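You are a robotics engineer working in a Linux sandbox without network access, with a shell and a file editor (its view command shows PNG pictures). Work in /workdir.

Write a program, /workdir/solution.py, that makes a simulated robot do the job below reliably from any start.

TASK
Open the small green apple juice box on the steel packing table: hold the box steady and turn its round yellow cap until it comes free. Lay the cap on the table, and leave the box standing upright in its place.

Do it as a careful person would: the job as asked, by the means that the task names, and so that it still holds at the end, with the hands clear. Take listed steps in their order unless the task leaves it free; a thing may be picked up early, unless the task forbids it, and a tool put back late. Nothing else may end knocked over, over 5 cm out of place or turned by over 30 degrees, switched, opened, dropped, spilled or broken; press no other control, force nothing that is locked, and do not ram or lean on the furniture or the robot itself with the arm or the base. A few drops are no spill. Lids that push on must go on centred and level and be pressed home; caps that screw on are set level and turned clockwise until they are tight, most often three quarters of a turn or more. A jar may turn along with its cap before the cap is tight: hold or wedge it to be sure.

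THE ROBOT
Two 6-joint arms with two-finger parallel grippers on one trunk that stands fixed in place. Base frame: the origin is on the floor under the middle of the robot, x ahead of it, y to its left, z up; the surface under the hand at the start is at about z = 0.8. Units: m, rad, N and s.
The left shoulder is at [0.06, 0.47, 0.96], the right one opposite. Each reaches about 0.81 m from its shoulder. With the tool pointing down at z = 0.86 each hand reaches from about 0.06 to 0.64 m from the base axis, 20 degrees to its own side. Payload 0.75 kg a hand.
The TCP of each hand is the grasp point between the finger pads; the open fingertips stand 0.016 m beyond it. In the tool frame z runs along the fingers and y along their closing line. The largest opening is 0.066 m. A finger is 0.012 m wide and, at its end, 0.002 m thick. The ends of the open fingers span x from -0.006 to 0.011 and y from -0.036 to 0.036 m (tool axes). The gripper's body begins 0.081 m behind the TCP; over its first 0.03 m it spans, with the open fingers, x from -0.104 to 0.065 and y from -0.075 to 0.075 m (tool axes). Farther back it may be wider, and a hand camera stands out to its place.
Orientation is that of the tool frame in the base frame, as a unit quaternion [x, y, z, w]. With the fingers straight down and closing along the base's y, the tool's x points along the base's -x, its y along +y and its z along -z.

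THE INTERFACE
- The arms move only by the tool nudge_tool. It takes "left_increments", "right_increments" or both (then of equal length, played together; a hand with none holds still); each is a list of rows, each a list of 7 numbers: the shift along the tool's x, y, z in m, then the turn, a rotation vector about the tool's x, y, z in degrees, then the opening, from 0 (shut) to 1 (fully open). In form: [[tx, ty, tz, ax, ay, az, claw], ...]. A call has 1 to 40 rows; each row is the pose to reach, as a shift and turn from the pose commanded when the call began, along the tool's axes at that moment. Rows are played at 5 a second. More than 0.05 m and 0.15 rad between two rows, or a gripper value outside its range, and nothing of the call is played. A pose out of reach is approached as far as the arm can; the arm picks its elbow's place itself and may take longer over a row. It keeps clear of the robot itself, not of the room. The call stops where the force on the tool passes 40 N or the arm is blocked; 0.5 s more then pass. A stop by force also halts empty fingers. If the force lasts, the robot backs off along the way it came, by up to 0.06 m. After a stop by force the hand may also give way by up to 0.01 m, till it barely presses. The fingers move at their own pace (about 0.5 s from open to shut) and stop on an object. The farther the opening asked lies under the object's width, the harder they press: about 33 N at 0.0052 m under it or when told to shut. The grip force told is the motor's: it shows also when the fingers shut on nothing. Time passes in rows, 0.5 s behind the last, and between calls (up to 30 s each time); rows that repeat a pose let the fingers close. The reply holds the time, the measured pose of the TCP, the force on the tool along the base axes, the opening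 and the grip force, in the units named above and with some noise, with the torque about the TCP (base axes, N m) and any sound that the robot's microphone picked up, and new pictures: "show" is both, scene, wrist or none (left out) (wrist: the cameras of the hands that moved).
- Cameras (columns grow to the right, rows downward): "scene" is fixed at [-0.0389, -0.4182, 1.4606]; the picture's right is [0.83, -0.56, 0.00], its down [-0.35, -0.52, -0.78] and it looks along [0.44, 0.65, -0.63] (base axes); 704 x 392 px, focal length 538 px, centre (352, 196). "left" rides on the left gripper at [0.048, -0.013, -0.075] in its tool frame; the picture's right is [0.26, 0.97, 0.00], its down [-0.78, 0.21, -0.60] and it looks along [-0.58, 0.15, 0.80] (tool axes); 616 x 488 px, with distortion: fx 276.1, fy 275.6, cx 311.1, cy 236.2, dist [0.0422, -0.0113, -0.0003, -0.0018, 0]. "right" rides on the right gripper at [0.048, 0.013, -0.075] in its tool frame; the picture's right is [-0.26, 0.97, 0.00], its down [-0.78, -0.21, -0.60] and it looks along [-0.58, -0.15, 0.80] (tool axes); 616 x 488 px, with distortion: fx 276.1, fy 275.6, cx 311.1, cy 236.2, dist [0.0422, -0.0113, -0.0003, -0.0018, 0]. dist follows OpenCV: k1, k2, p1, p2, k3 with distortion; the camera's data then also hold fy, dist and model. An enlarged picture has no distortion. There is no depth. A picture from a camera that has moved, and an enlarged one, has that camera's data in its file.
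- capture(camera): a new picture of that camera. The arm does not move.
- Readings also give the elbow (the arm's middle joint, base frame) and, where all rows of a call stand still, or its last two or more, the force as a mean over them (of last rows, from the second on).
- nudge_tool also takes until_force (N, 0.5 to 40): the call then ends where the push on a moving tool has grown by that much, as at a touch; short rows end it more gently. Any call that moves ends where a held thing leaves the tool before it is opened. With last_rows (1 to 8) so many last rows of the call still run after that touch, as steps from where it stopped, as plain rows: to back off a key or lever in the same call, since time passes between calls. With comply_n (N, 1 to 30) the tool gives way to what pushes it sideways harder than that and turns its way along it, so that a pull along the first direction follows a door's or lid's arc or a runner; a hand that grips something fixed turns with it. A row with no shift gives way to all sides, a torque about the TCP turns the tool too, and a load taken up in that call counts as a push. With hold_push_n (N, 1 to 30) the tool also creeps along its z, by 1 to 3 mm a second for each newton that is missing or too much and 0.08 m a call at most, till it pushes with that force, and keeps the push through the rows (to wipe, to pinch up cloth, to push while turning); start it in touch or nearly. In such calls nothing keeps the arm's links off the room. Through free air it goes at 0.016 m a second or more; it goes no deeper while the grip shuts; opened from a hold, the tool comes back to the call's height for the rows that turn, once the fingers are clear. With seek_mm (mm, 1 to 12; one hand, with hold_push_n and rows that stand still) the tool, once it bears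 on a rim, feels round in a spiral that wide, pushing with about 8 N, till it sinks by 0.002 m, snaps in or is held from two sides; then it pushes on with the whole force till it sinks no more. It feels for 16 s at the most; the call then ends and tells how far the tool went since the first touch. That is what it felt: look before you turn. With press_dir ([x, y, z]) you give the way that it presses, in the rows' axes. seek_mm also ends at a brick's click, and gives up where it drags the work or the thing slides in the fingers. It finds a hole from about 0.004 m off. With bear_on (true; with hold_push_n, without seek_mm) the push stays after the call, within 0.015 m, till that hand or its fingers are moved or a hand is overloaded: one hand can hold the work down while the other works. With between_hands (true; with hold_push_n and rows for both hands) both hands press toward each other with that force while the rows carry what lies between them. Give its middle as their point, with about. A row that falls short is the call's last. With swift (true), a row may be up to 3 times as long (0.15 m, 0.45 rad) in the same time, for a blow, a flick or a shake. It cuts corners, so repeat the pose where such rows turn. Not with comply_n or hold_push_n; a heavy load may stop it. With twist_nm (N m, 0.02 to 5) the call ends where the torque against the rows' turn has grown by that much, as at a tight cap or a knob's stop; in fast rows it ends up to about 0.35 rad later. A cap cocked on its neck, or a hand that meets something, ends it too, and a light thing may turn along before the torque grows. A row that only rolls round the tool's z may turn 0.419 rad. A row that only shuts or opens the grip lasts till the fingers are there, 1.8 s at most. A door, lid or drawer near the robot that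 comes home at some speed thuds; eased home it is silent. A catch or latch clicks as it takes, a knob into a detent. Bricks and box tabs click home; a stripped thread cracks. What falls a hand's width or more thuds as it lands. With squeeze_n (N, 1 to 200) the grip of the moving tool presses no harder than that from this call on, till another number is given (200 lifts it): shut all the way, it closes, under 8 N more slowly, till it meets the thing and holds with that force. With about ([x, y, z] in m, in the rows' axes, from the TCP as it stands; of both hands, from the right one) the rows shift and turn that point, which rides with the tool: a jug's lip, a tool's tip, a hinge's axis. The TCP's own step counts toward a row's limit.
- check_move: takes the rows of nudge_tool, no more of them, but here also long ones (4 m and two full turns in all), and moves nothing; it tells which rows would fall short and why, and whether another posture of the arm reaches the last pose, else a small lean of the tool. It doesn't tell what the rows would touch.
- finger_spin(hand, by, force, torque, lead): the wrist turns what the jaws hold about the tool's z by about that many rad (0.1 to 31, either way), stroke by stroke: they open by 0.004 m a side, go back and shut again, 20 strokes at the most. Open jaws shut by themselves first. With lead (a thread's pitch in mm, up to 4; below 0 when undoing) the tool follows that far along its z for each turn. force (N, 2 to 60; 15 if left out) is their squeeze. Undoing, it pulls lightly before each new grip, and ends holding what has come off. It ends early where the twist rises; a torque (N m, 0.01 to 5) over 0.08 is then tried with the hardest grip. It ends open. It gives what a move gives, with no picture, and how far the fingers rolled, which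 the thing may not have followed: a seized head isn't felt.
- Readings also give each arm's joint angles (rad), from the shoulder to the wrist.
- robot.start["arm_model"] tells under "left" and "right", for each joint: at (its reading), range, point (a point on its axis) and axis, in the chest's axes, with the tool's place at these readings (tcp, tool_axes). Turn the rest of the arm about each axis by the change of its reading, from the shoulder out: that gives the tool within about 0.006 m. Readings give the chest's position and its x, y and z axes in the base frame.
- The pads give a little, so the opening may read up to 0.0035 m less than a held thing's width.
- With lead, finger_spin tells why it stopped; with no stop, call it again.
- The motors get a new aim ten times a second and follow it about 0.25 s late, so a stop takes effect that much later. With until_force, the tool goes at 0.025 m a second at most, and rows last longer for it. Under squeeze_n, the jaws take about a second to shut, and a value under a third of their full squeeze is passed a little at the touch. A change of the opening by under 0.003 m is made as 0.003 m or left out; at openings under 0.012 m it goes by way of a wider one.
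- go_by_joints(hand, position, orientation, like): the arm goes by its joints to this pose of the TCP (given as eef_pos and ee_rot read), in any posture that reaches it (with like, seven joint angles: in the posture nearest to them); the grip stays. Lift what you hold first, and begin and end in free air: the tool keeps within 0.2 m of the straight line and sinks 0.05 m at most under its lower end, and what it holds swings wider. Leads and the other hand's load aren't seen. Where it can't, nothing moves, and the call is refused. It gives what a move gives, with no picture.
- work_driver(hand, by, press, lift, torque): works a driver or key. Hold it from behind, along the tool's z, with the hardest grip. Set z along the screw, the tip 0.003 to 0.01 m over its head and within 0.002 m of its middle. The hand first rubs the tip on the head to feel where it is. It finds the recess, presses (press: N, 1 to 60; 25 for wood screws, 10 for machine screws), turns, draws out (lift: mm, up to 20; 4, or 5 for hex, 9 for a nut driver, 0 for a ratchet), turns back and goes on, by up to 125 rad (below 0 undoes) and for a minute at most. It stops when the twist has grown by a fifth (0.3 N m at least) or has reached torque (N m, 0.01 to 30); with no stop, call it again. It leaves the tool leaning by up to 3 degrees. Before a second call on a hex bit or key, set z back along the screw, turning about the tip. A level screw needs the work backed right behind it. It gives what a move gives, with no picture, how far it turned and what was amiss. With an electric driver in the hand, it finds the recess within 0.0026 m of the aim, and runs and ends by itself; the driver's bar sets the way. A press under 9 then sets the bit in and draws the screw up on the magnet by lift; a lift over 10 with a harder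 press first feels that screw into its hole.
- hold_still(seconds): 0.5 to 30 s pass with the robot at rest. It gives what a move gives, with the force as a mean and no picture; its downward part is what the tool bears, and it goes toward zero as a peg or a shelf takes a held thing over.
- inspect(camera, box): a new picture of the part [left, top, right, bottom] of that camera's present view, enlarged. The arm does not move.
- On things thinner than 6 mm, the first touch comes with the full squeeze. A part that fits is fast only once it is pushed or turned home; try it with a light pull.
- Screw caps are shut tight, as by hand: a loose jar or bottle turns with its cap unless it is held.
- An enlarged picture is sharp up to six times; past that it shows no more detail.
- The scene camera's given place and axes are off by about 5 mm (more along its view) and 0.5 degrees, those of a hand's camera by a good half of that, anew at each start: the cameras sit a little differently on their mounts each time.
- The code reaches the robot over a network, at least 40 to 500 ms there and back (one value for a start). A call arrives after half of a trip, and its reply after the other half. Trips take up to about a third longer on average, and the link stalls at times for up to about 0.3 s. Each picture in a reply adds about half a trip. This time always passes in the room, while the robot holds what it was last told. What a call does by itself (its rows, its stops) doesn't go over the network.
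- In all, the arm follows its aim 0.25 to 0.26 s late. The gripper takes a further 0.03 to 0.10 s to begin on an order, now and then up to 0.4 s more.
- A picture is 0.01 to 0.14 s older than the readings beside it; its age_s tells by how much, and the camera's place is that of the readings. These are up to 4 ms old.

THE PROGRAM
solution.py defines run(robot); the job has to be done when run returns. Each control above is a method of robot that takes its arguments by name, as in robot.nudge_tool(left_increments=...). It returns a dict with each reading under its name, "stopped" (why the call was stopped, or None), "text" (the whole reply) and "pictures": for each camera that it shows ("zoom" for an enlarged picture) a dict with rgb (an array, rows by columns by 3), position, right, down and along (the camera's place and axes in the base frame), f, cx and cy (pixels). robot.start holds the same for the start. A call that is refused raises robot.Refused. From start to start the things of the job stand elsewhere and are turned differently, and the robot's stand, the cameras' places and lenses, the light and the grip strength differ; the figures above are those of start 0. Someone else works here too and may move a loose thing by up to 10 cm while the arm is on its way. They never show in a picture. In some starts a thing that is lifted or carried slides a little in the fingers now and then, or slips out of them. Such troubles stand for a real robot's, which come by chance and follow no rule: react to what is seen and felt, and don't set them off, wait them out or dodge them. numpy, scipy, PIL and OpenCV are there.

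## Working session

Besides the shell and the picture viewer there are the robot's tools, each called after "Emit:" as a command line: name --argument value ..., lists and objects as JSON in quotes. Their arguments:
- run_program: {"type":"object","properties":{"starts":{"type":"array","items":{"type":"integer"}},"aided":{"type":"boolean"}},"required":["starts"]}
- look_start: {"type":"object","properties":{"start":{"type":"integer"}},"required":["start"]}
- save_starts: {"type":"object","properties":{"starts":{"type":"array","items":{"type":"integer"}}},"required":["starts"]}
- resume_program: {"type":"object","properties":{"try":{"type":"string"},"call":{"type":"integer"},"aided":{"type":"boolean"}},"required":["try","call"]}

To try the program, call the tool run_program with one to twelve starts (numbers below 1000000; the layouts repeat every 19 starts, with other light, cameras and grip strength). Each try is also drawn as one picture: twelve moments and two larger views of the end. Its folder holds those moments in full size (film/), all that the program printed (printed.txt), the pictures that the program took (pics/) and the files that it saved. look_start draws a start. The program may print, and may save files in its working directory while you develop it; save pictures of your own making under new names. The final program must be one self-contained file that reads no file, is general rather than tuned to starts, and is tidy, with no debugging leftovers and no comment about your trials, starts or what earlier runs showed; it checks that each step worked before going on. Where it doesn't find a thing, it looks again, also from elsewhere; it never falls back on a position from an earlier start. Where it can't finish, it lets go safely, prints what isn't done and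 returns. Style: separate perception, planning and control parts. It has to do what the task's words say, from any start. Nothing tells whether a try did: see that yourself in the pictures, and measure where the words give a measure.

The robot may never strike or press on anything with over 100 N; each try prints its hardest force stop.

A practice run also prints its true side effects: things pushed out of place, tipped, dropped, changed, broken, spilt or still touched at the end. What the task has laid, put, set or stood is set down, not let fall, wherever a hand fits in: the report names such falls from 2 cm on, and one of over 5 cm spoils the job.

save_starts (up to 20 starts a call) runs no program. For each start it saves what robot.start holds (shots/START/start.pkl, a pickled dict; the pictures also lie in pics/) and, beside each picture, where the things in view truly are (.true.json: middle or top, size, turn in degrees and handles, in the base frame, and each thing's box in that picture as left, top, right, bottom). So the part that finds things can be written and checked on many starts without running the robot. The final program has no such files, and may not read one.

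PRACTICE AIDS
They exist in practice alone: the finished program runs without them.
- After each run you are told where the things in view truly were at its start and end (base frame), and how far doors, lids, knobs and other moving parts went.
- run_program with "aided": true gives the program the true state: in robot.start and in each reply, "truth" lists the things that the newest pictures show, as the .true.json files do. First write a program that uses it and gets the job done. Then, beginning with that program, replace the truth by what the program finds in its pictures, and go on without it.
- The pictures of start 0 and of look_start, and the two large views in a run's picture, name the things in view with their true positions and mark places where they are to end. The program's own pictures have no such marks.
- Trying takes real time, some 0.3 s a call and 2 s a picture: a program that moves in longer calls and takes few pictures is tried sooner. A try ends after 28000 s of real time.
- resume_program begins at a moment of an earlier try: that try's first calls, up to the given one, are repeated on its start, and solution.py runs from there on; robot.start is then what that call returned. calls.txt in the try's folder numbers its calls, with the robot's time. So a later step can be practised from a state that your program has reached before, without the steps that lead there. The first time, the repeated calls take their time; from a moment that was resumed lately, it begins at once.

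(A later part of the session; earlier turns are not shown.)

Emit:
run_program --starts '[0,1,2,6]' --aided true

```text
start 0: the program ran to its end; ended at 95 s after 82 calls; force stops 0; side effects: none; picture: runs/008_start0/film.png
truly, at the start (base frame, m): juice box middle [0.319, -0.011, 0.859], turned -63.0 degrees; lid middle [0.319, -0.011, 0.916], turned -63.0 degrees; void slip middle [0.51, -0.17, 0.8], its own corners [[0.468, -0.11, 0.8], [0.477, -0.235, 0.8], [0.552, -0.23, 0.8], [0.543, -0.105, 0.8]], 100% lying open; tare key middle [0.517, 0.17, 0.841], slid to -0.0 (shut 0.0, open 0.002); rubber stamp middle [0.51, 0.07, 0.839], turned -90.0 degrees; marker pen middle [0.472, 0.25, 0.809], turned -90.0 degrees; label roll middle [0.58, -0.15, 0.838], turned -90.0 degrees; packing slip middle [0.52, -0.03, 0.8], turned -90.0 degrees; print key middle [0.677, -0.045, 0.89], slid to -0.0 (shut 0.0, open 0.002); nut bag middle [0.6, -0.33, 0.815]
truly, at the end (base frame, m): juice box middle [0.318, -0.012, 0.859], turned -62.0 degrees; lid middle [0.348, -0.152, 0.805], turned 118.0 degrees; void slip middle [0.51, -0.17, 0.8], its own corners [[0.468, -0.11, 0.8], [0.477, -0.235, 0.8], [0.552, -0.23, 0.8], [0.543, -0.105, 0.8]], 100% lying open; packing slip middle [0.52, -0.03, 0.8], turned -90.0 degrees; label roll middle [0.58, -0.15, 0.838], turned -90.0 degrees; rubber stamp middle [0.51, 0.07, 0.839], turned -90.0 degrees; tare key middle [0.517, 0.17, 0.841], slid to -0.0 (shut 0.0, open 0.002); marker pen middle [0.472, 0.25, 0.809], turned -90.0 degrees; nut bag middle [0.6, -0.33, 0.815]; print key middle [0.677, -0.045, 0.89], slid to -0.0 (shut 0.0, open 0.002); ink pad middle [0.715, -0.185, 0.808], turned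 -90.0 degrees; label printer middle [0.727, -0.01, 0.844], turned -90.0 degrees; parcel scale middle [0.638, 0.25, 0.826], turned -90.0 degrees; printer lid middle [0.763, -0.01, 0.903], turned to -0.0 degrees (shut 0.0, open 100.0); label roll middle [0.762, -0.01, 0.847], turned -90.0 degrees
truly, parts that move: tare key slides from 0 (shut) to 2 (open) mm: -0 at the start, -0 to -0 on the way, -0 at the end; print key slides from 0 (shut) to 2 (open) mm: -0 at the start, -0 to -0 on the way, -0 at the end; printer lid turns from 0 (shut) to 100 (open) degrees: -0 at the start, -0 to -0 on the way, -0 at the end
18.0 tilt 1
   #68 t79.4 nudge r n1  p[ 351.8 -156.4  828.8] F[4.1 2.9 6. ] M[-0.24, 0.36, -0.06] w26.2 g33 q6 0.84 
      TRUTH juice box [0.318, -0.012, 0.859] yaw -62.0 tilt 0 lid [0.347, -0.153, 0.816] yaw 118.0 tilt 1
   #69 t80.1 nudge r n1  p[ 351.9 -156.6  824.2] F[3.  2.9 5.2] M[-0.21, 0.35, 0.0] w26.2 g33 q6 0.84 
      TRUTH juice box [0.318, -0.012, 0.859] yaw -62.0 tilt 0 lid [0.347, -0.153, 0.811] yaw 118.0 tilt 1
   #70 t80.9 nudge r n1  p[ 351.5 -156.8  818.8] F[3.2 3.1 5.8] M[-0.21, 0.33, -0.04] w26.2 g33 q6 0.84 
      TRUTH juice box [0.318, -0.012, 0.859] yaw -62.0 tilt 0 lid [0.347, -0.153, 0.806] yaw 118.0 tilt 1
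   #71 t81.7 nudge r n1  p[ 351.8 -156.7  818.6] F[ 4.7  3.6 16.9] M[-0.17, 0.56, -0.05] w26.2 g33 q6 0.84 
      TRUTH juice box [0.318, -0.012, 0.859] yaw -62.0 tilt 0 lid [0.347, -0.153, 0.806] yaw 118.0 tilt 0
   #72 t82.4 nudge r n1  p[ 352.5 -155.9  818.6] F[ 2.8  1.3 24.2] M[-0.55, 0.62, -0.06] w26.2 g33 q6 0.84 
      TRUTH juice box [0.318, -0.012, 0.859] yaw -62.0 tilt 0 lid [0.348, -0.152, 0.805] yaw 118.0 tilt 0
   #73 t83.2 nudge r n1  p[ 352.4 -155.7  818.6] F[-7.  -7.  -0.3] M[0.24, -0.31, 0.04] w26.2 g33 q6 0.84 
      TRUTH juice box [0.318, -0.012, 0.859] yaw -62.0 tilt 0 lid [0.348, -0.152, 0.806] yaw 118.0 tilt 0
table at [ 351.6 -156.   799.6] expected [ 348.5 -158.6  798.2]
   #74 t85.0 nudge r n2  p[ 352.3 -155.7  818.7] F[-3.5 -2.2 -0.8] M[0.22, -0.32, 0.06] w46.2 g0 q6 0.84 
      TRUTH juice box [0.318, -0.012, 0.859] yaw -62.0 tilt 0 lid [0.348, -0.152, 0.805] yaw 118.0 tilt 0
   #75 t86.4 nudge r n4  p[ 351.3 -156.3  887.5] F[-1.6 -1.8 -9.3] M[0.23, -0.27, 0.01] w46.2 g0 q6 0.84 
   #76 t88.4 nudge r n2  p[ 351.3 -156.4  887.9] F[-3.1 -2.9 -1. ] M[0.21, -0.37, 0.03] w66.0 g0 q6 0.84 
caps right [[ 348.9 -158.7  799.6]] near [ 351.6 -156.   799.6]
   #78 t89.2 nudge l n1  p[320.9  -5.5 870.1] F[-1.2  2.8 10.6] M[0.39, 0.18, -0.04] w36.7 g16 q6 0.00 
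   #79 t90.8 nudge l n2  p[320.8  -5.5 869.9] F[ 0.3  0.  -1.7] M[-0.42, -0.22, 0.0] w65.7 g0 q6 0.00 
   #80 t92.2 nudge l n4  p[299.7  40.1 872.7] F[  3.6  -7.1 -13.8] M[-0.37, -0.2, -0.09] w65.7 g0 q6 0.00 
   #81 t94.2 nudge l n6  p[264.8 101.1 910.1] F[  6.   -8.8 -13.7] M[-0.36, -0.24, -0.08] w65.7 g0 q6 -0.01 
track left #82: mid [324.5  -9.2 886. ] yaw 117.2 lean [0.3 0.7] match 0.93 moved [-3.1  0.4 -0.8] deg [ 0.5  0.1 -2.9]
yellow (np.float32(0.0006965204), np.float32(1.0))
Done: the box stands open in its place and its cap lies on the table.

start 1: the program ran to its end; ended at 90 s after 77 calls; force stops 0; side effects: none; picture: runs/008_start1/film.png
truly, at the start (base frame, m): juice box middle [0.339, -0.035, 0.859], turned -162.0 degrees; lid middle [0.339, -0.035, 0.916], turned -162.0 degrees; rubber stamp middle [0.56, 0.07, 0.839], turned -90.0 degrees; tare key middle [0.567, 0.17, 0.841], slid to -0.0 (shut 0.0, open 0.002); marker pen middle [0.522, 0.25, 0.809], turned -90.0 degrees; void slip middle [0.56, -0.17, 0.8], its own corners [[0.518, -0.11, 0.8], [0.527, -0.235, 0.8], [0.602, -0.23, 0.8], [0.593, -0.105, 0.8]], 100% lying open; packing slip middle [0.57, -0.03, 0.8], turned -90.0 degrees; label roll middle [0.63, -0.15, 0.838], turned -90.0 degrees
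truly, at the end (base frame, m): juice box middle [0.33, -0.037, 0.859], turned -165.0 degrees; lid middle [0.337, -0.171, 0.805], turned 28.0 degrees; void slip middle [0.56, -0.17, 0.8], its own corners [[0.518, -0.11, 0.8], [0.527, -0.235, 0.8], [0.602, -0.23, 0.8], [0.593, -0.105, 0.8]], 100% lying open; rubber stamp middle [0.56, 0.07, 0.839], turned -90.0 degrees; tare key middle [0.567, 0.17, 0.841], slid to -0.0 (shut 0.0, open 0.002); packing slip middle [0.57, -0.03, 0.8], turned -90.0 degrees; label roll middle [0.63, -0.15, 0.838], turned -90.0 degrees; nut bag middle [0.65, -0.33, 0.815]; print key middle [0.727, -0.045, 0.89], slid to -0.0 (shut 0.0, open 0.002); ink pad middle [0.765, -0.185, 0.808], turned -90.0 degrees; parcel scale middle [0.688, 0.25, 0.826], turned -90.0 degrees
truly, parts that move: tare key slides from 0 (shut) to 2 (open) mm: -0 at the start, -0 to -0 on the way, -0 at the end; print key slides from 0 (shut) to 2 (open) mm: -0 at the start, -0 to -0 on the way, -0 at the end
0.23, 0.04] w26.0 g33 q6 0.72 
      TRUTH juice box [0.332, -0.037, 0.86] yaw -165.0 tilt 3 lid [0.336, -0.174, 0.812] yaw 28.0 tilt 4
   #64 t76.5 nudge r n1  p[ 338.  -172.7  823.2] F[4.1 2.9 6.2] M[-0.26, 0.19, 0.03] w26.0 g33 q6 0.72 
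      TRUTH juice box [0.332, -0.037, 0.86] yaw -165.0 tilt 3 lid [0.336, -0.174, 0.808] yaw 28.0 tilt 4
   #65 t77.3 nudge r n1  p[ 338.1 -172.7  821.2] F[-0.5 -4.2 13.4] M[-0.3, 0.28, 0.0] w26.0 g33 q6 0.71 
      TRUTH juice box [0.332, -0.037, 0.86] yaw -165.0 tilt 3 lid [0.336, -0.173, 0.806] yaw 28.0 tilt 4
   #66 t78.1 nudge r n1  p[ 338.5 -172.4  821.1] F[-2.2 -3.3 21.7] M[-0.51, 0.26, 0.0] w26.0 g33 q6 0.71 
      TRUTH juice box [0.332, -0.037, 0.86] yaw -165.0 tilt 3 lid [0.336, -0.173, 0.806] yaw 28.0 tilt 3
   #67 t78.9 nudge r n1  p[ 339.8 -170.6  820.3] F[-4.  -5.4 24.5] M[-0.42, 0.24, 0.05] w26.0 g33 q6 0.71 
      TRUTH juice box [0.332, -0.037, 0.86] yaw -165.0 tilt 3 lid [0.337, -0.171, 0.806] yaw 28.0 tilt 0
   #68 t79.7 nudge r n1  p[ 339.7 -170.4  820.5] F[-3.4 -2.5  0.3] M[0.15, -0.41, -0.01] w26.0 g33 q6 0.71 
table at [ 337.  -169.8  801.7] expected [ 333.9 -173.4  802.5]
   #69 t81.7 nudge r n2  p[ 339.4 -170.   821. ] F[-2.  -1.5 -1. ] M[0.16, -0.3, 0.01] w46.0 g0 q6 0.71 
      TRUTH juice box [0.332, -0.037, 0.86] yaw -165.0 tilt 3 lid [0.337, -0.171, 0.805] yaw 28.0 tilt 0
   #70 t83.1 nudge r n4  p[ 339.2 -170.6  890. ] F[-2.6 -0.8 -8.3] M[0.2, -0.28, 0.02] w46.0 g0 q6 0.73 
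      TRUTH juice box [0.333, -0.037, 0.86] yaw -165.0 tilt 3 lid [0.337, -0.171, 0.805] yaw 28.0 tilt 0
   #71 t84.3 nudge r n2  p[ 340.1 -170.4  891.4] F[-2.9 -2.5 -7.6] M[0.3, -0.23, -0.1] w66.0 g0 q6 0.73 
caps right [[ 334.  -166.8  801.7]] near [ 337.  -169.8  801.7]
   #73 t85.2 nudge l n1  p[299.3 -52.4 863.1] F[ 2.4 -3.   7.3] M[0.36, 0.02, 0.09] w46.5 g14 q6 0.31 
   #74 t86.4 nudge l n2  p[298.7 -51.8 859.6] F[ 0.7 -1.5  4.5] M[-0.21, 0.03, -0.05] w65.5 g0 q6 0.30 
      TRUTH juice box [0.33, -0.037, 0.859] yaw -165.0 tilt 0 lid [0.337, -0.171, 0.805] yaw 28.0 tilt 0
   #75 t87.8 nudge l n4  p[297.   -1.1 869.4] F[  5.9  -9.2 -11. ] M[-0.34, 0.02, -0.06] w65.5 g0 q6 0.35 
   #76 t89.7 nudge l n6  p[292.5  67.2 912.4] F[  7.6  -8.2 -10. ] M[-0.3, 0.04, -0.08] w65.5 g0 q6 0.50 
track left #77: mid [290.9 -52.3 868.1] yaw 10.5 lean [-2.  -2.7] match 0.91 moved [-11.9   5.4 -11. ] deg [-1.  -1.6  5.7]
yellow (np.float32(0.0), np.float32(1.0))
Done: the box stands open in its place and its cap lies on the table.

start 2: the program ran to its end; ended at 67 s after 58 calls; force stops 1, the hardest at 40 N; side effects: juice is still touched; juice does not stay where it was left; picture: runs/008_start2/film.png
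truly, at the start (base frame, m): juice box middle [0.453, 0.08, 0.859], turned -12.0 degrees; lid middle [0.453, 0.08, 0.916], turned -12.0 degrees; tare key middle [0.517, 0.22, 0.841], slid to -0.0 (shut 0.0, open 0.002); marker pen middle [0.472, 0.3, 0.809], turned -90.0 degrees; rubber stamp middle [0.51, 0.12, 0.839], turned -90.0 degrees; void slip middle [0.51, -0.12, 0.8], its own corners [[0.468, -0.06, 0.8], [0.477, -0.185, 0.8], [0.552, -0.18, 0.8], [0.543, -0.055, 0.8]], 100% lying open; packing slip middle [0.52, 0.02, 0.8], turned -90.0 degrees; label roll middle [0.58, -0.1, 0.838], turned -90.0 degrees; parcel scale middle [0.638, 0.3, 0.826], turned -90.0 degrees; long parcel carton right flap middle [0.397, 0.661, 1.049], turned to 0.0 degrees (shut 90.0, open -10.0); print key middle [0.677, 0.005, 0.89], slid to -0.0 (shut 0.0, open 0.002)
truly, at the end (base frame, m): juice box middle [0.453, 0.083, 0.866], turned -15.0 degrees; rubber stamp middle [0.51, 0.12, 0.839], turned -90.0 degrees; packing slip middle [0.52, 0.02, 0.8], turned -90.0 degrees; void slip middle [0.51, -0.12, 0.8], its own corners [[0.468, -0.06, 0.8], [0.477, -0.185, 0.8], [0.552, -0.18, 0.8], [0.543, -0.055, 0.8]], 100% lying open; label roll middle [0.58, -0.1, 0.838], turned -90.0 degrees; marker pen middle [0.472, 0.3, 0.809], turned -90.0 degrees; print key middle [0.677, 0.005, 0.89], slid to -0.0 (shut 0.0, open 0.002); label printer middle [0.727, 0.04, 0.844], turned -90.0 degrees; parcel scale middle [0.638, 0.3, 0.826], turned -90.0 degrees; label roll middle [0.762, 0.04, 0.847], turned -90.0 degrees; printer lid middle [0.763, 0.04, 0.903], turned to -0.0 degrees (shut 0.0, open 100.0); ink pad middle [0.715, -0.135, 0.808], turned -90.0 degrees; nut bag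 middle [0.6, -0.28, 0.815]; lid middle [0.86, 0.27, 0.916], turned -82.0 degrees
truly, parts that move: tare key slides from 0 (shut) to 2 (open) mm: -0 at the start, -0 to -0 on the way, -0 at the end; long parcel carton right flap turns from 90 (shut) to -10 (open) degrees: 0 at the start, 0 to 0 on the way, 0 at the end; print key slides from 0 (shut) to 2 (open) mm: -0 at the start, -0 to -0 on the way, -0 at the end; printer lid turns from 0 (shut) to 100 (open) degrees: -0 at the start, -0 to -0 on the way, -0 at the end
 far: 1, the hardest at 40 N
      TRUTH juice box [0.453, 0.084, 0.866] yaw -15.0 tilt 2 lid [0.454, 0.085, 0.925] yaw 146.0 tilt 2 lid [0.86, 0.27, 0.916] yaw -82.0 tilt 0
   #48 t54.5 nudge l n17  p[446.2  68.6 938.5] F[ 2.5 -2.9 -5.7] M[-0.02, -0.14, 0.01] w46.2 g0 q6 -2.00 stops so far: 1, the hardest at 40 N
      TRUTH juice box [0.453, 0.083, 0.865] yaw -15.0 tilt 2 lid [0.455, 0.084, 0.924] yaw 146.0 tilt 2
top left #50: mid [451.6  70.1 889. ] yaw 167.5 lean [-1.9  4.6] match 1.00 moved [-0.6  3.7  6.1] deg [-0.5  0.2 -0. ]
   #51 t55.8 nudge l n1  p[450.   72.5 939.1] F[ 16.6 -17.   -0.1] M[-0.1, -0.01, -0.03] w46.2 g0 q6 -2.00 stops so far: 1, the hardest at 40 N
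      TRUTH juice box [0.453, 0.083, 0.865] yaw -15.0 tilt 2 lid [0.455, 0.084, 0.923] yaw 146.0 tilt 2 lid [0.86, 0.27, 0.916] yaw -82.0 tilt 0
   #52 t57.2 nudge l n3 {'squeeze_n': 35} p[450.2  73.  939.2] F[  9.7 -10.8   0.6] M[-0.26, -0.11, -0.04] w26.0 g31 q6 -2.00 stops so far: 1, the hardest at 40 N
      TRUTH juice box [0.453, 0.083, 0.864] yaw -15.0 tilt 2 lid [0.455, 0.084, 0.923] yaw 146.0 tilt 2 lid [0.86, 0.27, 0.916] yaw -82.0 tilt 0
cap in hand [ 0.1 -1.  19. ]
   #53 t61.1 nudge l n17  p[450.6  75.1 951.6] F[-2.7  2.6 -2.7] M[0.18, 0.14, -0.05] w26.0 g31 q6 0.09 stops so far: 1, the hardest at 40 N
      TRUTH juice box [0.453, 0.084, 0.87] yaw -15.0 tilt 2 lid [0.452, 0.086, 0.936] yaw -95.0 tilt 2 lid [0.86, 0.27, 0.916] yaw -82.0 tilt 0
   #54 t61.9 nudge l n1  p[449.7  74.7 949. ] F[ 17.3 -17.9   6.3] M[0.37, 0.24, -0.02] w26.0 g31 q6 0.09 stops so far: 1, the hardest at 40 N
      TRUTH juice box [0.453, 0.084, 0.869] yaw -15.0 tilt 2 lid [0.451, 0.086, 0.933] yaw -95.0 tilt 3 lid [0.86, 0.27, 0.916] yaw -82.0 tilt 0
   #55 t63.1 nudge l n2  p[449.3  75.2 945.6] F[-2.4  2.1 -4.3] M[-0.19, -0.24, -0.02] w46.0 g0 q6 0.08 heard: thud | stops so far: 1, the hardest at 40 N
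      TRUTH juice box [0.453, 0.084, 0.868] yaw -15.0 tilt 2 lid [0.429, 0.05, 0.806] yaw 166.0 tilt 1 lid [0.86, 0.27, 0.916] yaw -82.0 tilt 0
   #56 t67.1 nudge l n17  p[448.3  73.8 946.3] F[ 22.8 -21.9   4.3] M[0.28, 0.28, 0.01] w46.0 g0 q6 -2.00 stops so far: 1, the hardest at 40 N
      TRUTH juice box [0.453, 0.083, 0.866] yaw -15.0 tilt 3 lid [0.428, 0.051, 0.805] yaw 166.0 tilt 0 lid [0.86, 0.27, 0.916] yaw -82.0 tilt 0
top left #58: mid [415.5  93.3 873.2] yaw 155.9 lean [-1.2  8.7] match 0.28 moved [-36.2  23.  -15.7] deg [ -4.3  -0.4 -11.9]
Not done: the cap is no longer seen on the box.

start 6: the program ran to its end; ended at 108 s after 82 calls; force stops 0; side effects: none; picture: runs/008_start6/film.png
truly, at the start (base frame, m): juice box middle [0.24, 0.132, 0.859], turned 85.0 degrees; lid middle [0.24, 0.132, 0.916], turned 85.0 degrees; void slip middle [0.51, -0.07, 0.8], its own corners [[0.468, -0.01, 0.8], [0.477, -0.135, 0.8], [0.552, -0.13, 0.8], [0.543, -0.005, 0.8]], 100% lying open; marker pen middle [0.472, 0.35, 0.809], turned -90.0 degrees; packing slip middle [0.52, 0.07, 0.8], turned -90.0 degrees; long parcel carton right flap middle [0.397, 0.711, 1.049], turned to 0.0 degrees (shut 90.0, open -10.0); tare key middle [0.517, 0.27, 0.841], slid to -0.0 (shut 0.0, open 0.002); label roll middle [0.58, -0.05, 0.838], turned -90.0 degrees; print key middle [0.677, 0.055, 0.89], slid to -0.0 (shut 0.0, open 0.002); parcel scale middle [0.638, 0.35, 0.826], turned -90.0 degrees; nut bag middle [0.6, -0.23, 0.815]
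truly, at the end (base frame, m): juice box middle [0.24, 0.132, 0.859], turned 88.0 degrees; lid middle [0.376, 0.271, 0.805], turned 121.0 degrees; marker pen middle [0.472, 0.35, 0.809], turned -90.0 degrees; tare key middle [0.517, 0.27, 0.841], slid to -0.0 (shut 0.0, open 0.002); rubber stamp middle [0.51, 0.17, 0.839], turned -90.0 degrees; packing slip middle [0.52, 0.07, 0.8], turned -90.0 degrees; parcel scale middle [0.638, 0.35, 0.826], turned -90.0 degrees; label printer middle [0.727, 0.09, 0.844], turned -90.0 degrees; printer lid middle [0.763, 0.09, 0.903], turned to -0.0 degrees (shut 0.0, open 100.0); label roll middle [0.762, 0.09, 0.847], turned -90.0 degrees
truly, parts that move: long parcel carton right flap turns from 90 (shut) to -10 (open) degrees: 0 at the start, 0 to 0 on the way, 0 at the end; tare key slides from 0 (shut) to 2 (open) mm: -0 at the start, -0 to -0 on the way, -0 at the end; print key slides from 0 (shut) to 2 (open) mm: -0 at the start, -0 to -0 on the way, -0 at the end; long parcel carton front flap turns from 90 (shut) to -10 (open) degrees: -10 at the start, -10 to -10 on the way, -10 at the end; printer lid turns from 0 (shut) to 100 (open) degrees: -0 at the start, -0 to -0 on the way, -0 at the end
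5.3 269.7 824.3] F[ 2.6 -0.6  6. ] M[0.15, 0.41, 0.09] w26.3 g31 q6 0.59 
      TRUTH juice box [0.241, 0.132, 0.859] yaw 88.0 tilt 0 lid [0.375, 0.271, 0.812] yaw 120.0 tilt 2
   #69 t92.7 nudge l n1  p[375.1 269.9 819.1] F[ 2.7 -2.   7.2] M[0.17, 0.39, 0.09] w26.3 g31 q6 0.59 
      TRUTH juice box [0.241, 0.132, 0.859] yaw 88.0 tilt 0 lid [0.375, 0.272, 0.807] yaw 120.0 tilt 2
   #70 t93.8 nudge l n1  p[375.5 269.6 817.7] F[ 2.5 -1.7 17.2] M[0.44, 0.54, 0.1] w26.3 g30 q6 0.59 
      TRUTH juice box [0.241, 0.132, 0.859] yaw 88.0 tilt 0 lid [0.375, 0.272, 0.806] yaw 120.0 tilt 2
   #71 t94.7 nudge l n1  p[376.1 269.6 817.6] F[-3.4  1.8 26.6] M[0.63, 0.76, 0.15] w26.3 g31 q6 0.59 
      TRUTH juice box [0.241, 0.132, 0.859] yaw 88.0 tilt 0 lid [0.375, 0.271, 0.806] yaw 120.0 tilt 2
   #72 t95.7 nudge l n1  p[376.9 269.1 816.9] F[-4.8  3.  33. ] M[0.72, 0.75, 0.07] w26.3 g31 q6 0.59 
      TRUTH juice box [0.24, 0.132, 0.859] yaw 88.0 tilt 0 lid [0.376, 0.271, 0.806] yaw 121.0 tilt 0
   #73 t96.6 nudge l n1  p[376.8 269.1 817.1] F[-4.1  2.5  2.3] M[-0.08, -0.34, -0.04] w26.3 g30 q6 0.59 
      TRUTH juice box [0.241, 0.132, 0.859] yaw 88.0 tilt 0 lid [0.376, 0.271, 0.806] yaw 121.0 tilt 0
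table at [376.6 269.  798.1] expected [372.4 268.6 800.4]
   #74 t98.0 nudge l n2  p[376.8 269.  817.1] F[-4.3  3.1  0.8] M[-0.24, -0.28, -0.01] w46.1 g0 q6 0.59 
      TRUTH juice box [0.241, 0.132, 0.859] yaw 88.0 tilt 0 lid [0.376, 0.271, 0.805] yaw 121.0 tilt 0
   #75 t99.5 nudge l n4  p[375.5 269.5 883.6] F[-1.4 -0.3 -8.8] M[-0.09, -0.34, -0.02] w46.1 g0 q6 0.59 
   #76 t100.8 nudge l n2  p[376.2 269.6 885.8] F[ 6.2 -4.2 -5.7] M[0.1, 0.35, 0.01] w66.0 g0 q6 0.59 
caps left [[378.3 271.2 798.1]] near [376.6 269.  798.1]
   #78 t102.2 nudge r n1  p[239.9 127.4 859.4] F[ 0.2 -1.5  7.9] M[-0.28, -0.04, -0.09] w36.9 g14 q6 0.27 
   #79 t104.3 nudge r n2  p[239.7 127.4 860. ] F[0.  0.7 0.9] M[-0.37, -0.04, -0.04] w65.9 g0 q6 0.27 
      TRUTH juice box [0.24, 0.132, 0.859] yaw 88.0 tilt 0 lid [0.376, 0.271, 0.805] yaw 121.0 tilt 0
   #80 t105.9 nudge r n4  p[236.9  79.3 865.9] F[  4.9  12.2 -10.5] M[0.32, 0.0, 0.04] w65.9 g0 q6 0.29 
   #81 t107.8 nudge r n6  p[233.5   9.4 906.3] F[ 5.4 11.4 -8.5] M[0.34, 0.04, 0.04] w65.9 g0 q6 0.39 
track right #82: mid [239.6 132.9 877.2] yaw 88.2 lean [-0.5  3. ] match 0.93 moved [ 0.5 -2.  -2.9] deg [-1.7  0.2  0.4]
yellow (np.float32(0.013841776), np.float32(1.0))
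Done: the box stands open in its place and its cap lies on the table.
```

```bash
cd /workdir; cut -c1-330 runs/008_start2/printed.txt | sed 's/juice box/box/; s/lid \[0.86.*//; s/stops so far: 1, the hardest at 40 N//' | sed -n 2,82p
```

```text
mount left [-4.6 -0.4  6.9] 0.7586353
mount right [-2.7 -3.   1.9] 0.706101
search scene #2: mid [450.9  84.5 880. ] yaw 171.3 lean [ 0.1 -0.1] match 0.93 
Plan(holder='right', turner='left', heading=np.float64(1.4187376117410935))
   #3 t4.9 go_by r n0  p[427.1 -68.4 918.1] F[ 9.4  8.5 -3.8] M[-0.22, 0.01, -0.36] w66.0 g0 q6 0.83 
   #4 t5.7 nudge r n1  p[426.6 -69.4 925.4] F[10.9  7.4 -6.8] M[-0.39, -0.08, -0.22] w66.0 g0 q6 0.84 
   #5 t6.5 nudge r n1  p[425.9 -70.7 930.6] F[-3.1 -0.5 -7.2] M[-0.27, 0.03, -0.36] w66.0 g0 q6 0.83 
track right #6: mid [441.9  91.5 867.3] yaw 175.9 lean [0.7 3.7] match 0.91 moved [ -9.    7.  -12.7] deg [-3.7  0.8  4.7]
   #7 t8.3 nudge r n4  p[431.5  -4.9 878.2] F[-11.7 -11.4   6.3] M[0.21, 0.03, 0.36] w66.0 g0 q6 0.83 
   #8 t9.1 nudge r n1  p[432.9  -4.5 880.9] F[-12.4  -9.1   5. ] M[-0.24, -0.02, -0.34] w66.0 g0 q6 0.83 
   #9 t9.9 nudge r n1  p[433.   -4.2 883.2] F[-11.8  -8.7   4. ] M[-0.42, -0.17, -0.2] w66.0 g0 q6 0.83 
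   #10 t10.7 nudge r n1  p[433.4  -3.8 884. ] F[-11.5  -7.4   3.8] M[-0.18, -0.04, -0.26] w66.0 g0 q6 0.83 
track right #11: mid [445.5  89.1 871.3] yaw 163.9 lean [0.7 5.2] match 0.93 moved [ 3.6 -2.3  4. ] deg [ -1.7  -0.9 -12. ]
   #12 t12.1 nudge r n2  p[428.   34.4 867.2] F[1.9 2.  3.7] M[0.22, -0.06, 0.2] w66.0 g0 q6 0.55 
   #13 t12.9 nudge r n1  p[430.1  33.5 869.1] F[-10.   -8.2   6.2] M[-0.4, 0.02, -0.22] w66.0 g0 q6 0.53 
   #14 t13.7 nudge r n1  p[429.9  34.3 870.6] F[-10.2 -11.    6.9] M[-0.46, -0.05, -0.13] w66.0 g0 q6 0.54 
track right #15: mid [446.8  91.1 876.1] yaw 159.6 lean [0.8 2.7] match 0.92 moved [1.4 2.  4.8] deg [ 2.4 -0.2 -4.3]
   #16 t15.7 nudge r n4  p[442.2  83.7 853.5] F[-10.2 -14.7   7.6] M[0.02, -0.03, 0.06] w66.0 g0 q6 0.40 
   #17 t16.5 nudge r n1  p[443.6  84.9 860.6] F[-12.8 -11.8   7.8] M[-0.3, 0.15, -0.26] w66.0 g0 q6 0.40 
   #18 t17.4 nudge r n1  p[443.1  85.  853.9] F[-3.3 -4.2 -5.6] M[0.37, -0.07, 0.1] w66.0 g0 q6 0.41 
   #19 t18.3 nudge r n1  p[443.7  85.5 859.2] F[ 3.4  3.4 -7.5] M[-0.41, 0.06, -0.09] w66.0 g0 q6 0.41 
   #20 t19.1 nudge r n1  p[445.4  85.5 865.3] F[-2.1 -1.2 -5. ] M[-0.45, 0.04, -0.1] w66.0 g0 q6 0.40 
      TRUTH box [0.453, 0.08, 0.859] yaw -12.0 tilt 0 lid [0.453, 0.08, 0.916] yaw -12.0 tilt 0 juice box [0.86, 0.27, 0.859] yaw -82.0 tilt 0
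   #21 t20.1 nudge r n2  p[445.2  84.5 859.9] F[2.9 0.7 3.5] M[0.0, -0.07, 0.08] w66.0 g0 q6 0.40 
box in hand [-7.1  0.7  5.3]
   #22 t22.4 nudge r n3 {'squeeze_n': 16} p[444.2  84.8 858.6] F[1.2 2.  4.3] M[-0.21, 0.09, -0.02] w47.6 g15 q6 0.40 
      TRUTH box [0.456, 0.079, 0.859] yaw -15.0 tilt 0 lid [0.456, 0.079, 0.916] yaw -15.0 tilt 0 juice box [0.86, 0.27, 0.859] yaw -82.0 tilt 0
   #23 t23.2 nudge r n1  p[444.2  84.9 858.6] F[-6.4 -8.3 12.1] M[-0.41, 0.03, -0.05] w47.6 g15 q6 0.39 
      TRUTH box [0.456, 0.079, 0.859] yaw -15.0 tilt 0 lid [0.456, 0.079, 0.916] yaw -15.0 tilt 0
      TRUTH box [0.456, 0.079, 0.859] yaw -15.0 tilt 0 lid [0.456, 0.079, 0.916] yaw -15.0 tilt 0 juice box [0.86, 0.27, 0.859] yaw -82.0 tilt 0
places [([0.31, 0.22], 0.32), ([0.31, 0.25], 0.22), ([0.31, 0.29], 0.14), ([0.31, 0.33], 0.09), ([0.35, 0.22], 0.14), ([0.35, 0.25], 0.12), ([0.35, 0.29], 0.11), ([0.35, 0.33], 0.1), ([0.39, 0.22], 0.12), ([0.39, 0.25], 0.12), ([0.39, 0.29], 0.12), ([0.39, 0.33], 0.12)]
   #25 t28.4 nudge l n22  p[ 393.2  141.  1024.8] F[-14.5  15.4  -8.7] M[-0.02, -0.05, 0.03] w46.0 g0 q6 -1.99 
track left #26: mid [461.1  65.1 889.7] yaw 167.5 lean [-2.1  2.9] match 1.00 moved [ 10.2 -19.3   9.7] deg [-2.8 -2.2 -3.9]
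   #27 t30.4 nudge l n5  p[455.7  71.6 975.7] F[-22.1  21.8  -9.6] M[-0.1, -0.32, 0.0] w46.0 g0 q6 -1.99 
      TRUTH box [0.456, 0.079, 0.859] yaw -15.0 tilt 0 lid [0.456, 0.079, 0.916] yaw -15.0 tilt 0 
      TRUTH box [0.456, 0.079, 0.859] yaw -15.0 tilt 0 lid [0.456, 0.079, 0.916] yaw -15.0 tilt 0 
top left #29: mid [456.9  62.8 882.8] yaw 167.5 lean [-2.1  4.1] match 1.00 moved [-4.2 -2.3 -6.9] deg [-1.2  0.  -0. ]
   #30 t31.8 nudge l n1  p[455.1  65.  936.4] F[ 24.8 -23.6   4.4] M[0.32, 0.15, -0.09] w46.0 g0 q6 -1.98 
      TRUTH box [0.456, 0.079, 0.859] yaw -15.0 tilt 0 lid [0.456, 0.08, 0.916] yaw -15.0 tilt 0 
top left #32: mid [453.8  65.  882.1] yaw 167.8 lean [-2.3  4.5] match 1.00 moved [-3.1  2.2 -0.7] deg [-0.4 -0.2  0.3]
   #33 t33.1 nudge l n1  p[450.5  67.2 932.1] F[ 23.4 -22.6   3.7] M[0.36, 0.26, -0.05] w46.0 g0 q6 -1.98 
      TRUTH box [0.456, 0.079, 0.859] yaw -15.0 tilt 0 lid [0.456, 0.08, 0.916] yaw -15.0 tilt 0 juice box [0.86, 0.27, 0.859] yaw -82.0 tilt 0
   #34 t33.9 nudge l n1  p[451.4  68.5 931.5] F[ 24.2 -24.6   3.2] M[0.39, 0.29, -0.07] w46.0 g0 q6 -1.98 
      TRUTH box [0.456, 0.079, 0.859] yaw -15.0 tilt 0 lid [0.456, 0.08, 0.916] yaw -15.0 tilt 0 
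   #35 t35.3 nudge l n3 {'squeeze_n': 35} p[451.   69.4 931.7] F[ 6.7 -6.8 -0.2] M[0.14, 0.16, -0.02] w26.2 g31 q6 -1.99 
      TRUTH box [0.455, 0.08, 0.859] yaw -15.0 tilt 0 lid [0.456, 0.08, 0.916] yaw -15.0 tilt 0 
cap in hand [ 0.7  1.  19.8]
   #36 t37.3 nudge l n17  p[451.   68.3 933.6] F[ 12.  -13.    5.4] M[0.29, 0.28, 0.03] w26.2 g31 q6 -1.24  | stopped in row 8 (left hand): the force on the tool passed its limit at 40 N (the readings are from after the stop); the commanded pose is now the measured one
      TRUTH box [0.454, 0.082, 0.861] yaw -15.0 tilt 1 lid [0.455, 0.081, 0.918] yaw 27.0 tilt 1 
   #37 t38.1 nudge l n1  p[451.   68.  932.1] F[ 17.3 -19.8   8.6] M[0.4, 0.2, 0.06] w26.2 g31 q6 -1.25 
      TRUTH box [0.454, 0.081, 0.859] yaw -15.0 tilt 1 lid [0.455, 0.081, 0.917] yaw 27.0 tilt 1 
   #38 t39.3 nudge l n2  p[450.2  68.5 930.9] F[ 14.7 -16.2   4.6] M[0.37, 0.25, 0.04] w46.2 g0 q6 -1.25 
   #39 t41.1 nudge l n6  p[449.7  69.1 934.8] F[-14.3  15.1  -7.8] M[-0.3, -0.33, 0.0] w46.2 g0 q6 -1.99 
top left #41: mid [452.5  66.9 882.8] yaw 168.0 lean [-2.6  3. ] match 1.00 moved [-1.2  1.7  0.8] deg [ 1.  -0.5  0.5]
   #42 t42.4 nudge l n1  p[449.1  70.2 933.4] F[ 22.8 -23.5   3.8] M[0.23, 0.32, -0.03] w46.2 g0 q6 -2.00 
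   #43 t43.2 nudge l n1  p[449.6  70.1 931.6] F[ 21.4 -22.1   3.1] M[0.32, 0.36, -0.05] w46.2 g0 q6 -2.00 
   #44 t44.5 nudge l n3 {'squeeze_n': 35} p[449.6  70.4 930.4] F[ 21.5 -22.4   3.4] M[0.29, 0.44, 0.03] w26.2 g30 q6 -1.99 
      TRUTH box [0.454, 0.081, 0.859] yaw -15.0 tilt 0 lid [0.454, 0.081, 0.917] yaw 27.0 tilt 0 
cap in hand [ 0.6  0.7 17.8]
   #45 t48.5 nudge l n17  p[452.5  72.9 939.8] F[ 6.7 -6.  -0.4] M[0.36, 0.04, -0.09] w26.2 g31 q6 0.10 
      TRUTH box [0.453, 0.084, 0.868] yaw -15.0 tilt 2 lid [0.454, 0.085, 0.926] yaw 146.0 tilt 2 
   #46 t49.3 nudge l n1  p[452.8  72.9 938.9] F[ 15.3 -15.5   4.9] M[0.27, 0.05, 0.06] w26.2 g31 q6 0.09 
      TRUTH box [0.453, 0.084, 0.867] yaw -15.0 tilt 2 lid [0.455, 0.085, 0.926] yaw 146.0 tilt 2 
   #47 t50.5 nudge l n2  p[452.3  72.6 938.8] F[ 10.6 -10.5   3.9] M[0.25, 0.1, 0.04] w46.2 g0 q6 0.08 
      TRUTH box [0.453, 0.084, 0.866] yaw -15.0 tilt 2 lid [0.454, 0.085, 0.925] yaw 146.0 tilt 2 
   #48 t54.5 nudge l n17  p[446.2  68.6 938.5] F[ 2.5 -2.9 -5.7] M[-0.02, -0.14, 0.01] w46.2 g0 q6 -2.00 
      TRUTH box [0.453, 0.083, 0.865] yaw -15.0 tilt 2 lid [0.455, 0.084, 0.924] yaw 146.0 tilt 2
top left #50: mid [451.6  70.1 889. ] yaw 167.5 lean [-1.9  4.6] match 1.00 moved [-0.6  3.7  6.1] deg [-0.5  0.2 -0. ]
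   #51 t55.8 nudge l n1  p[450.   72.5 939.1] F[ 16.6 -17.   -0.1] M[-0.1, -0.01, -0.03] w46.2 g0 q6 -2.00 
      TRUTH box [0.453, 0.083, 0.865] yaw -15.0 tilt 2 lid [0.455, 0.084, 0.923] yaw 146.0 tilt 2 
   #52 t57.2 nudge l n3 {'squeeze_n': 35} p[450.2  73.  939.2] F[  9.7 -10.8   0.6] M[-0.26, -0.11, -0.04] w26.0 g31 q6 -2.00 
      TRUTH box [0.453, 0.083, 0.864] yaw -15.0 tilt 2 lid [0.455, 0.084, 0.923] yaw 146.0 tilt 2 
cap in hand [ 0.1 -1.  19. ]
   #53 t61.1 nudge l n17  p[450.6  75.1 951.6] F[-2.7  2.6 -2.7] M[0.18, 0.14, -0.05] w26.0 g31 q6 0.09 
      TRUTH box [0.453, 0.084, 0.87] yaw -15.0 tilt 2 lid [0.452, 0.086, 0.936] yaw -95.0 tilt 2 
   #54 t61.9 nudge l n1  p[449.7  74.7 949. ] F[ 17.3 -17.9   6.3] M[0.37, 0.24, -0.02] w26.0 g31 q6 0.09 
      TRUTH box [0.453, 0.084, 0.869] yaw -15.0 tilt 2 lid [0.451, 0.086, 0.933] yaw -95.0 tilt 3 
   #55 t63.1 nudge l n2  p[449.3  75.2 945.6] F[-2.4  2.1 -4.3] M[-0.19, -0.24, -0.02] w46.0 g0 q6 0.08 heard: thud | 
      TRUTH box [0.453, 0.084, 0.868] yaw -15.0 tilt 2 lid [0.429, 0.05, 0.806] yaw 166.0 tilt 1 
   #56 t67.1 nudge l n17  p[448.3  73.8 946.3] F[ 22.8 -21.9   4.3] M[0.28, 0.28, 0.01] w46.0 g0 q6 -2.00 
      TRUTH box [0.453, 0.083, 0.866] yaw -15.0 tilt 3 lid [0.428, 0.051, 0.805] yaw 166.0 tilt 0 
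```

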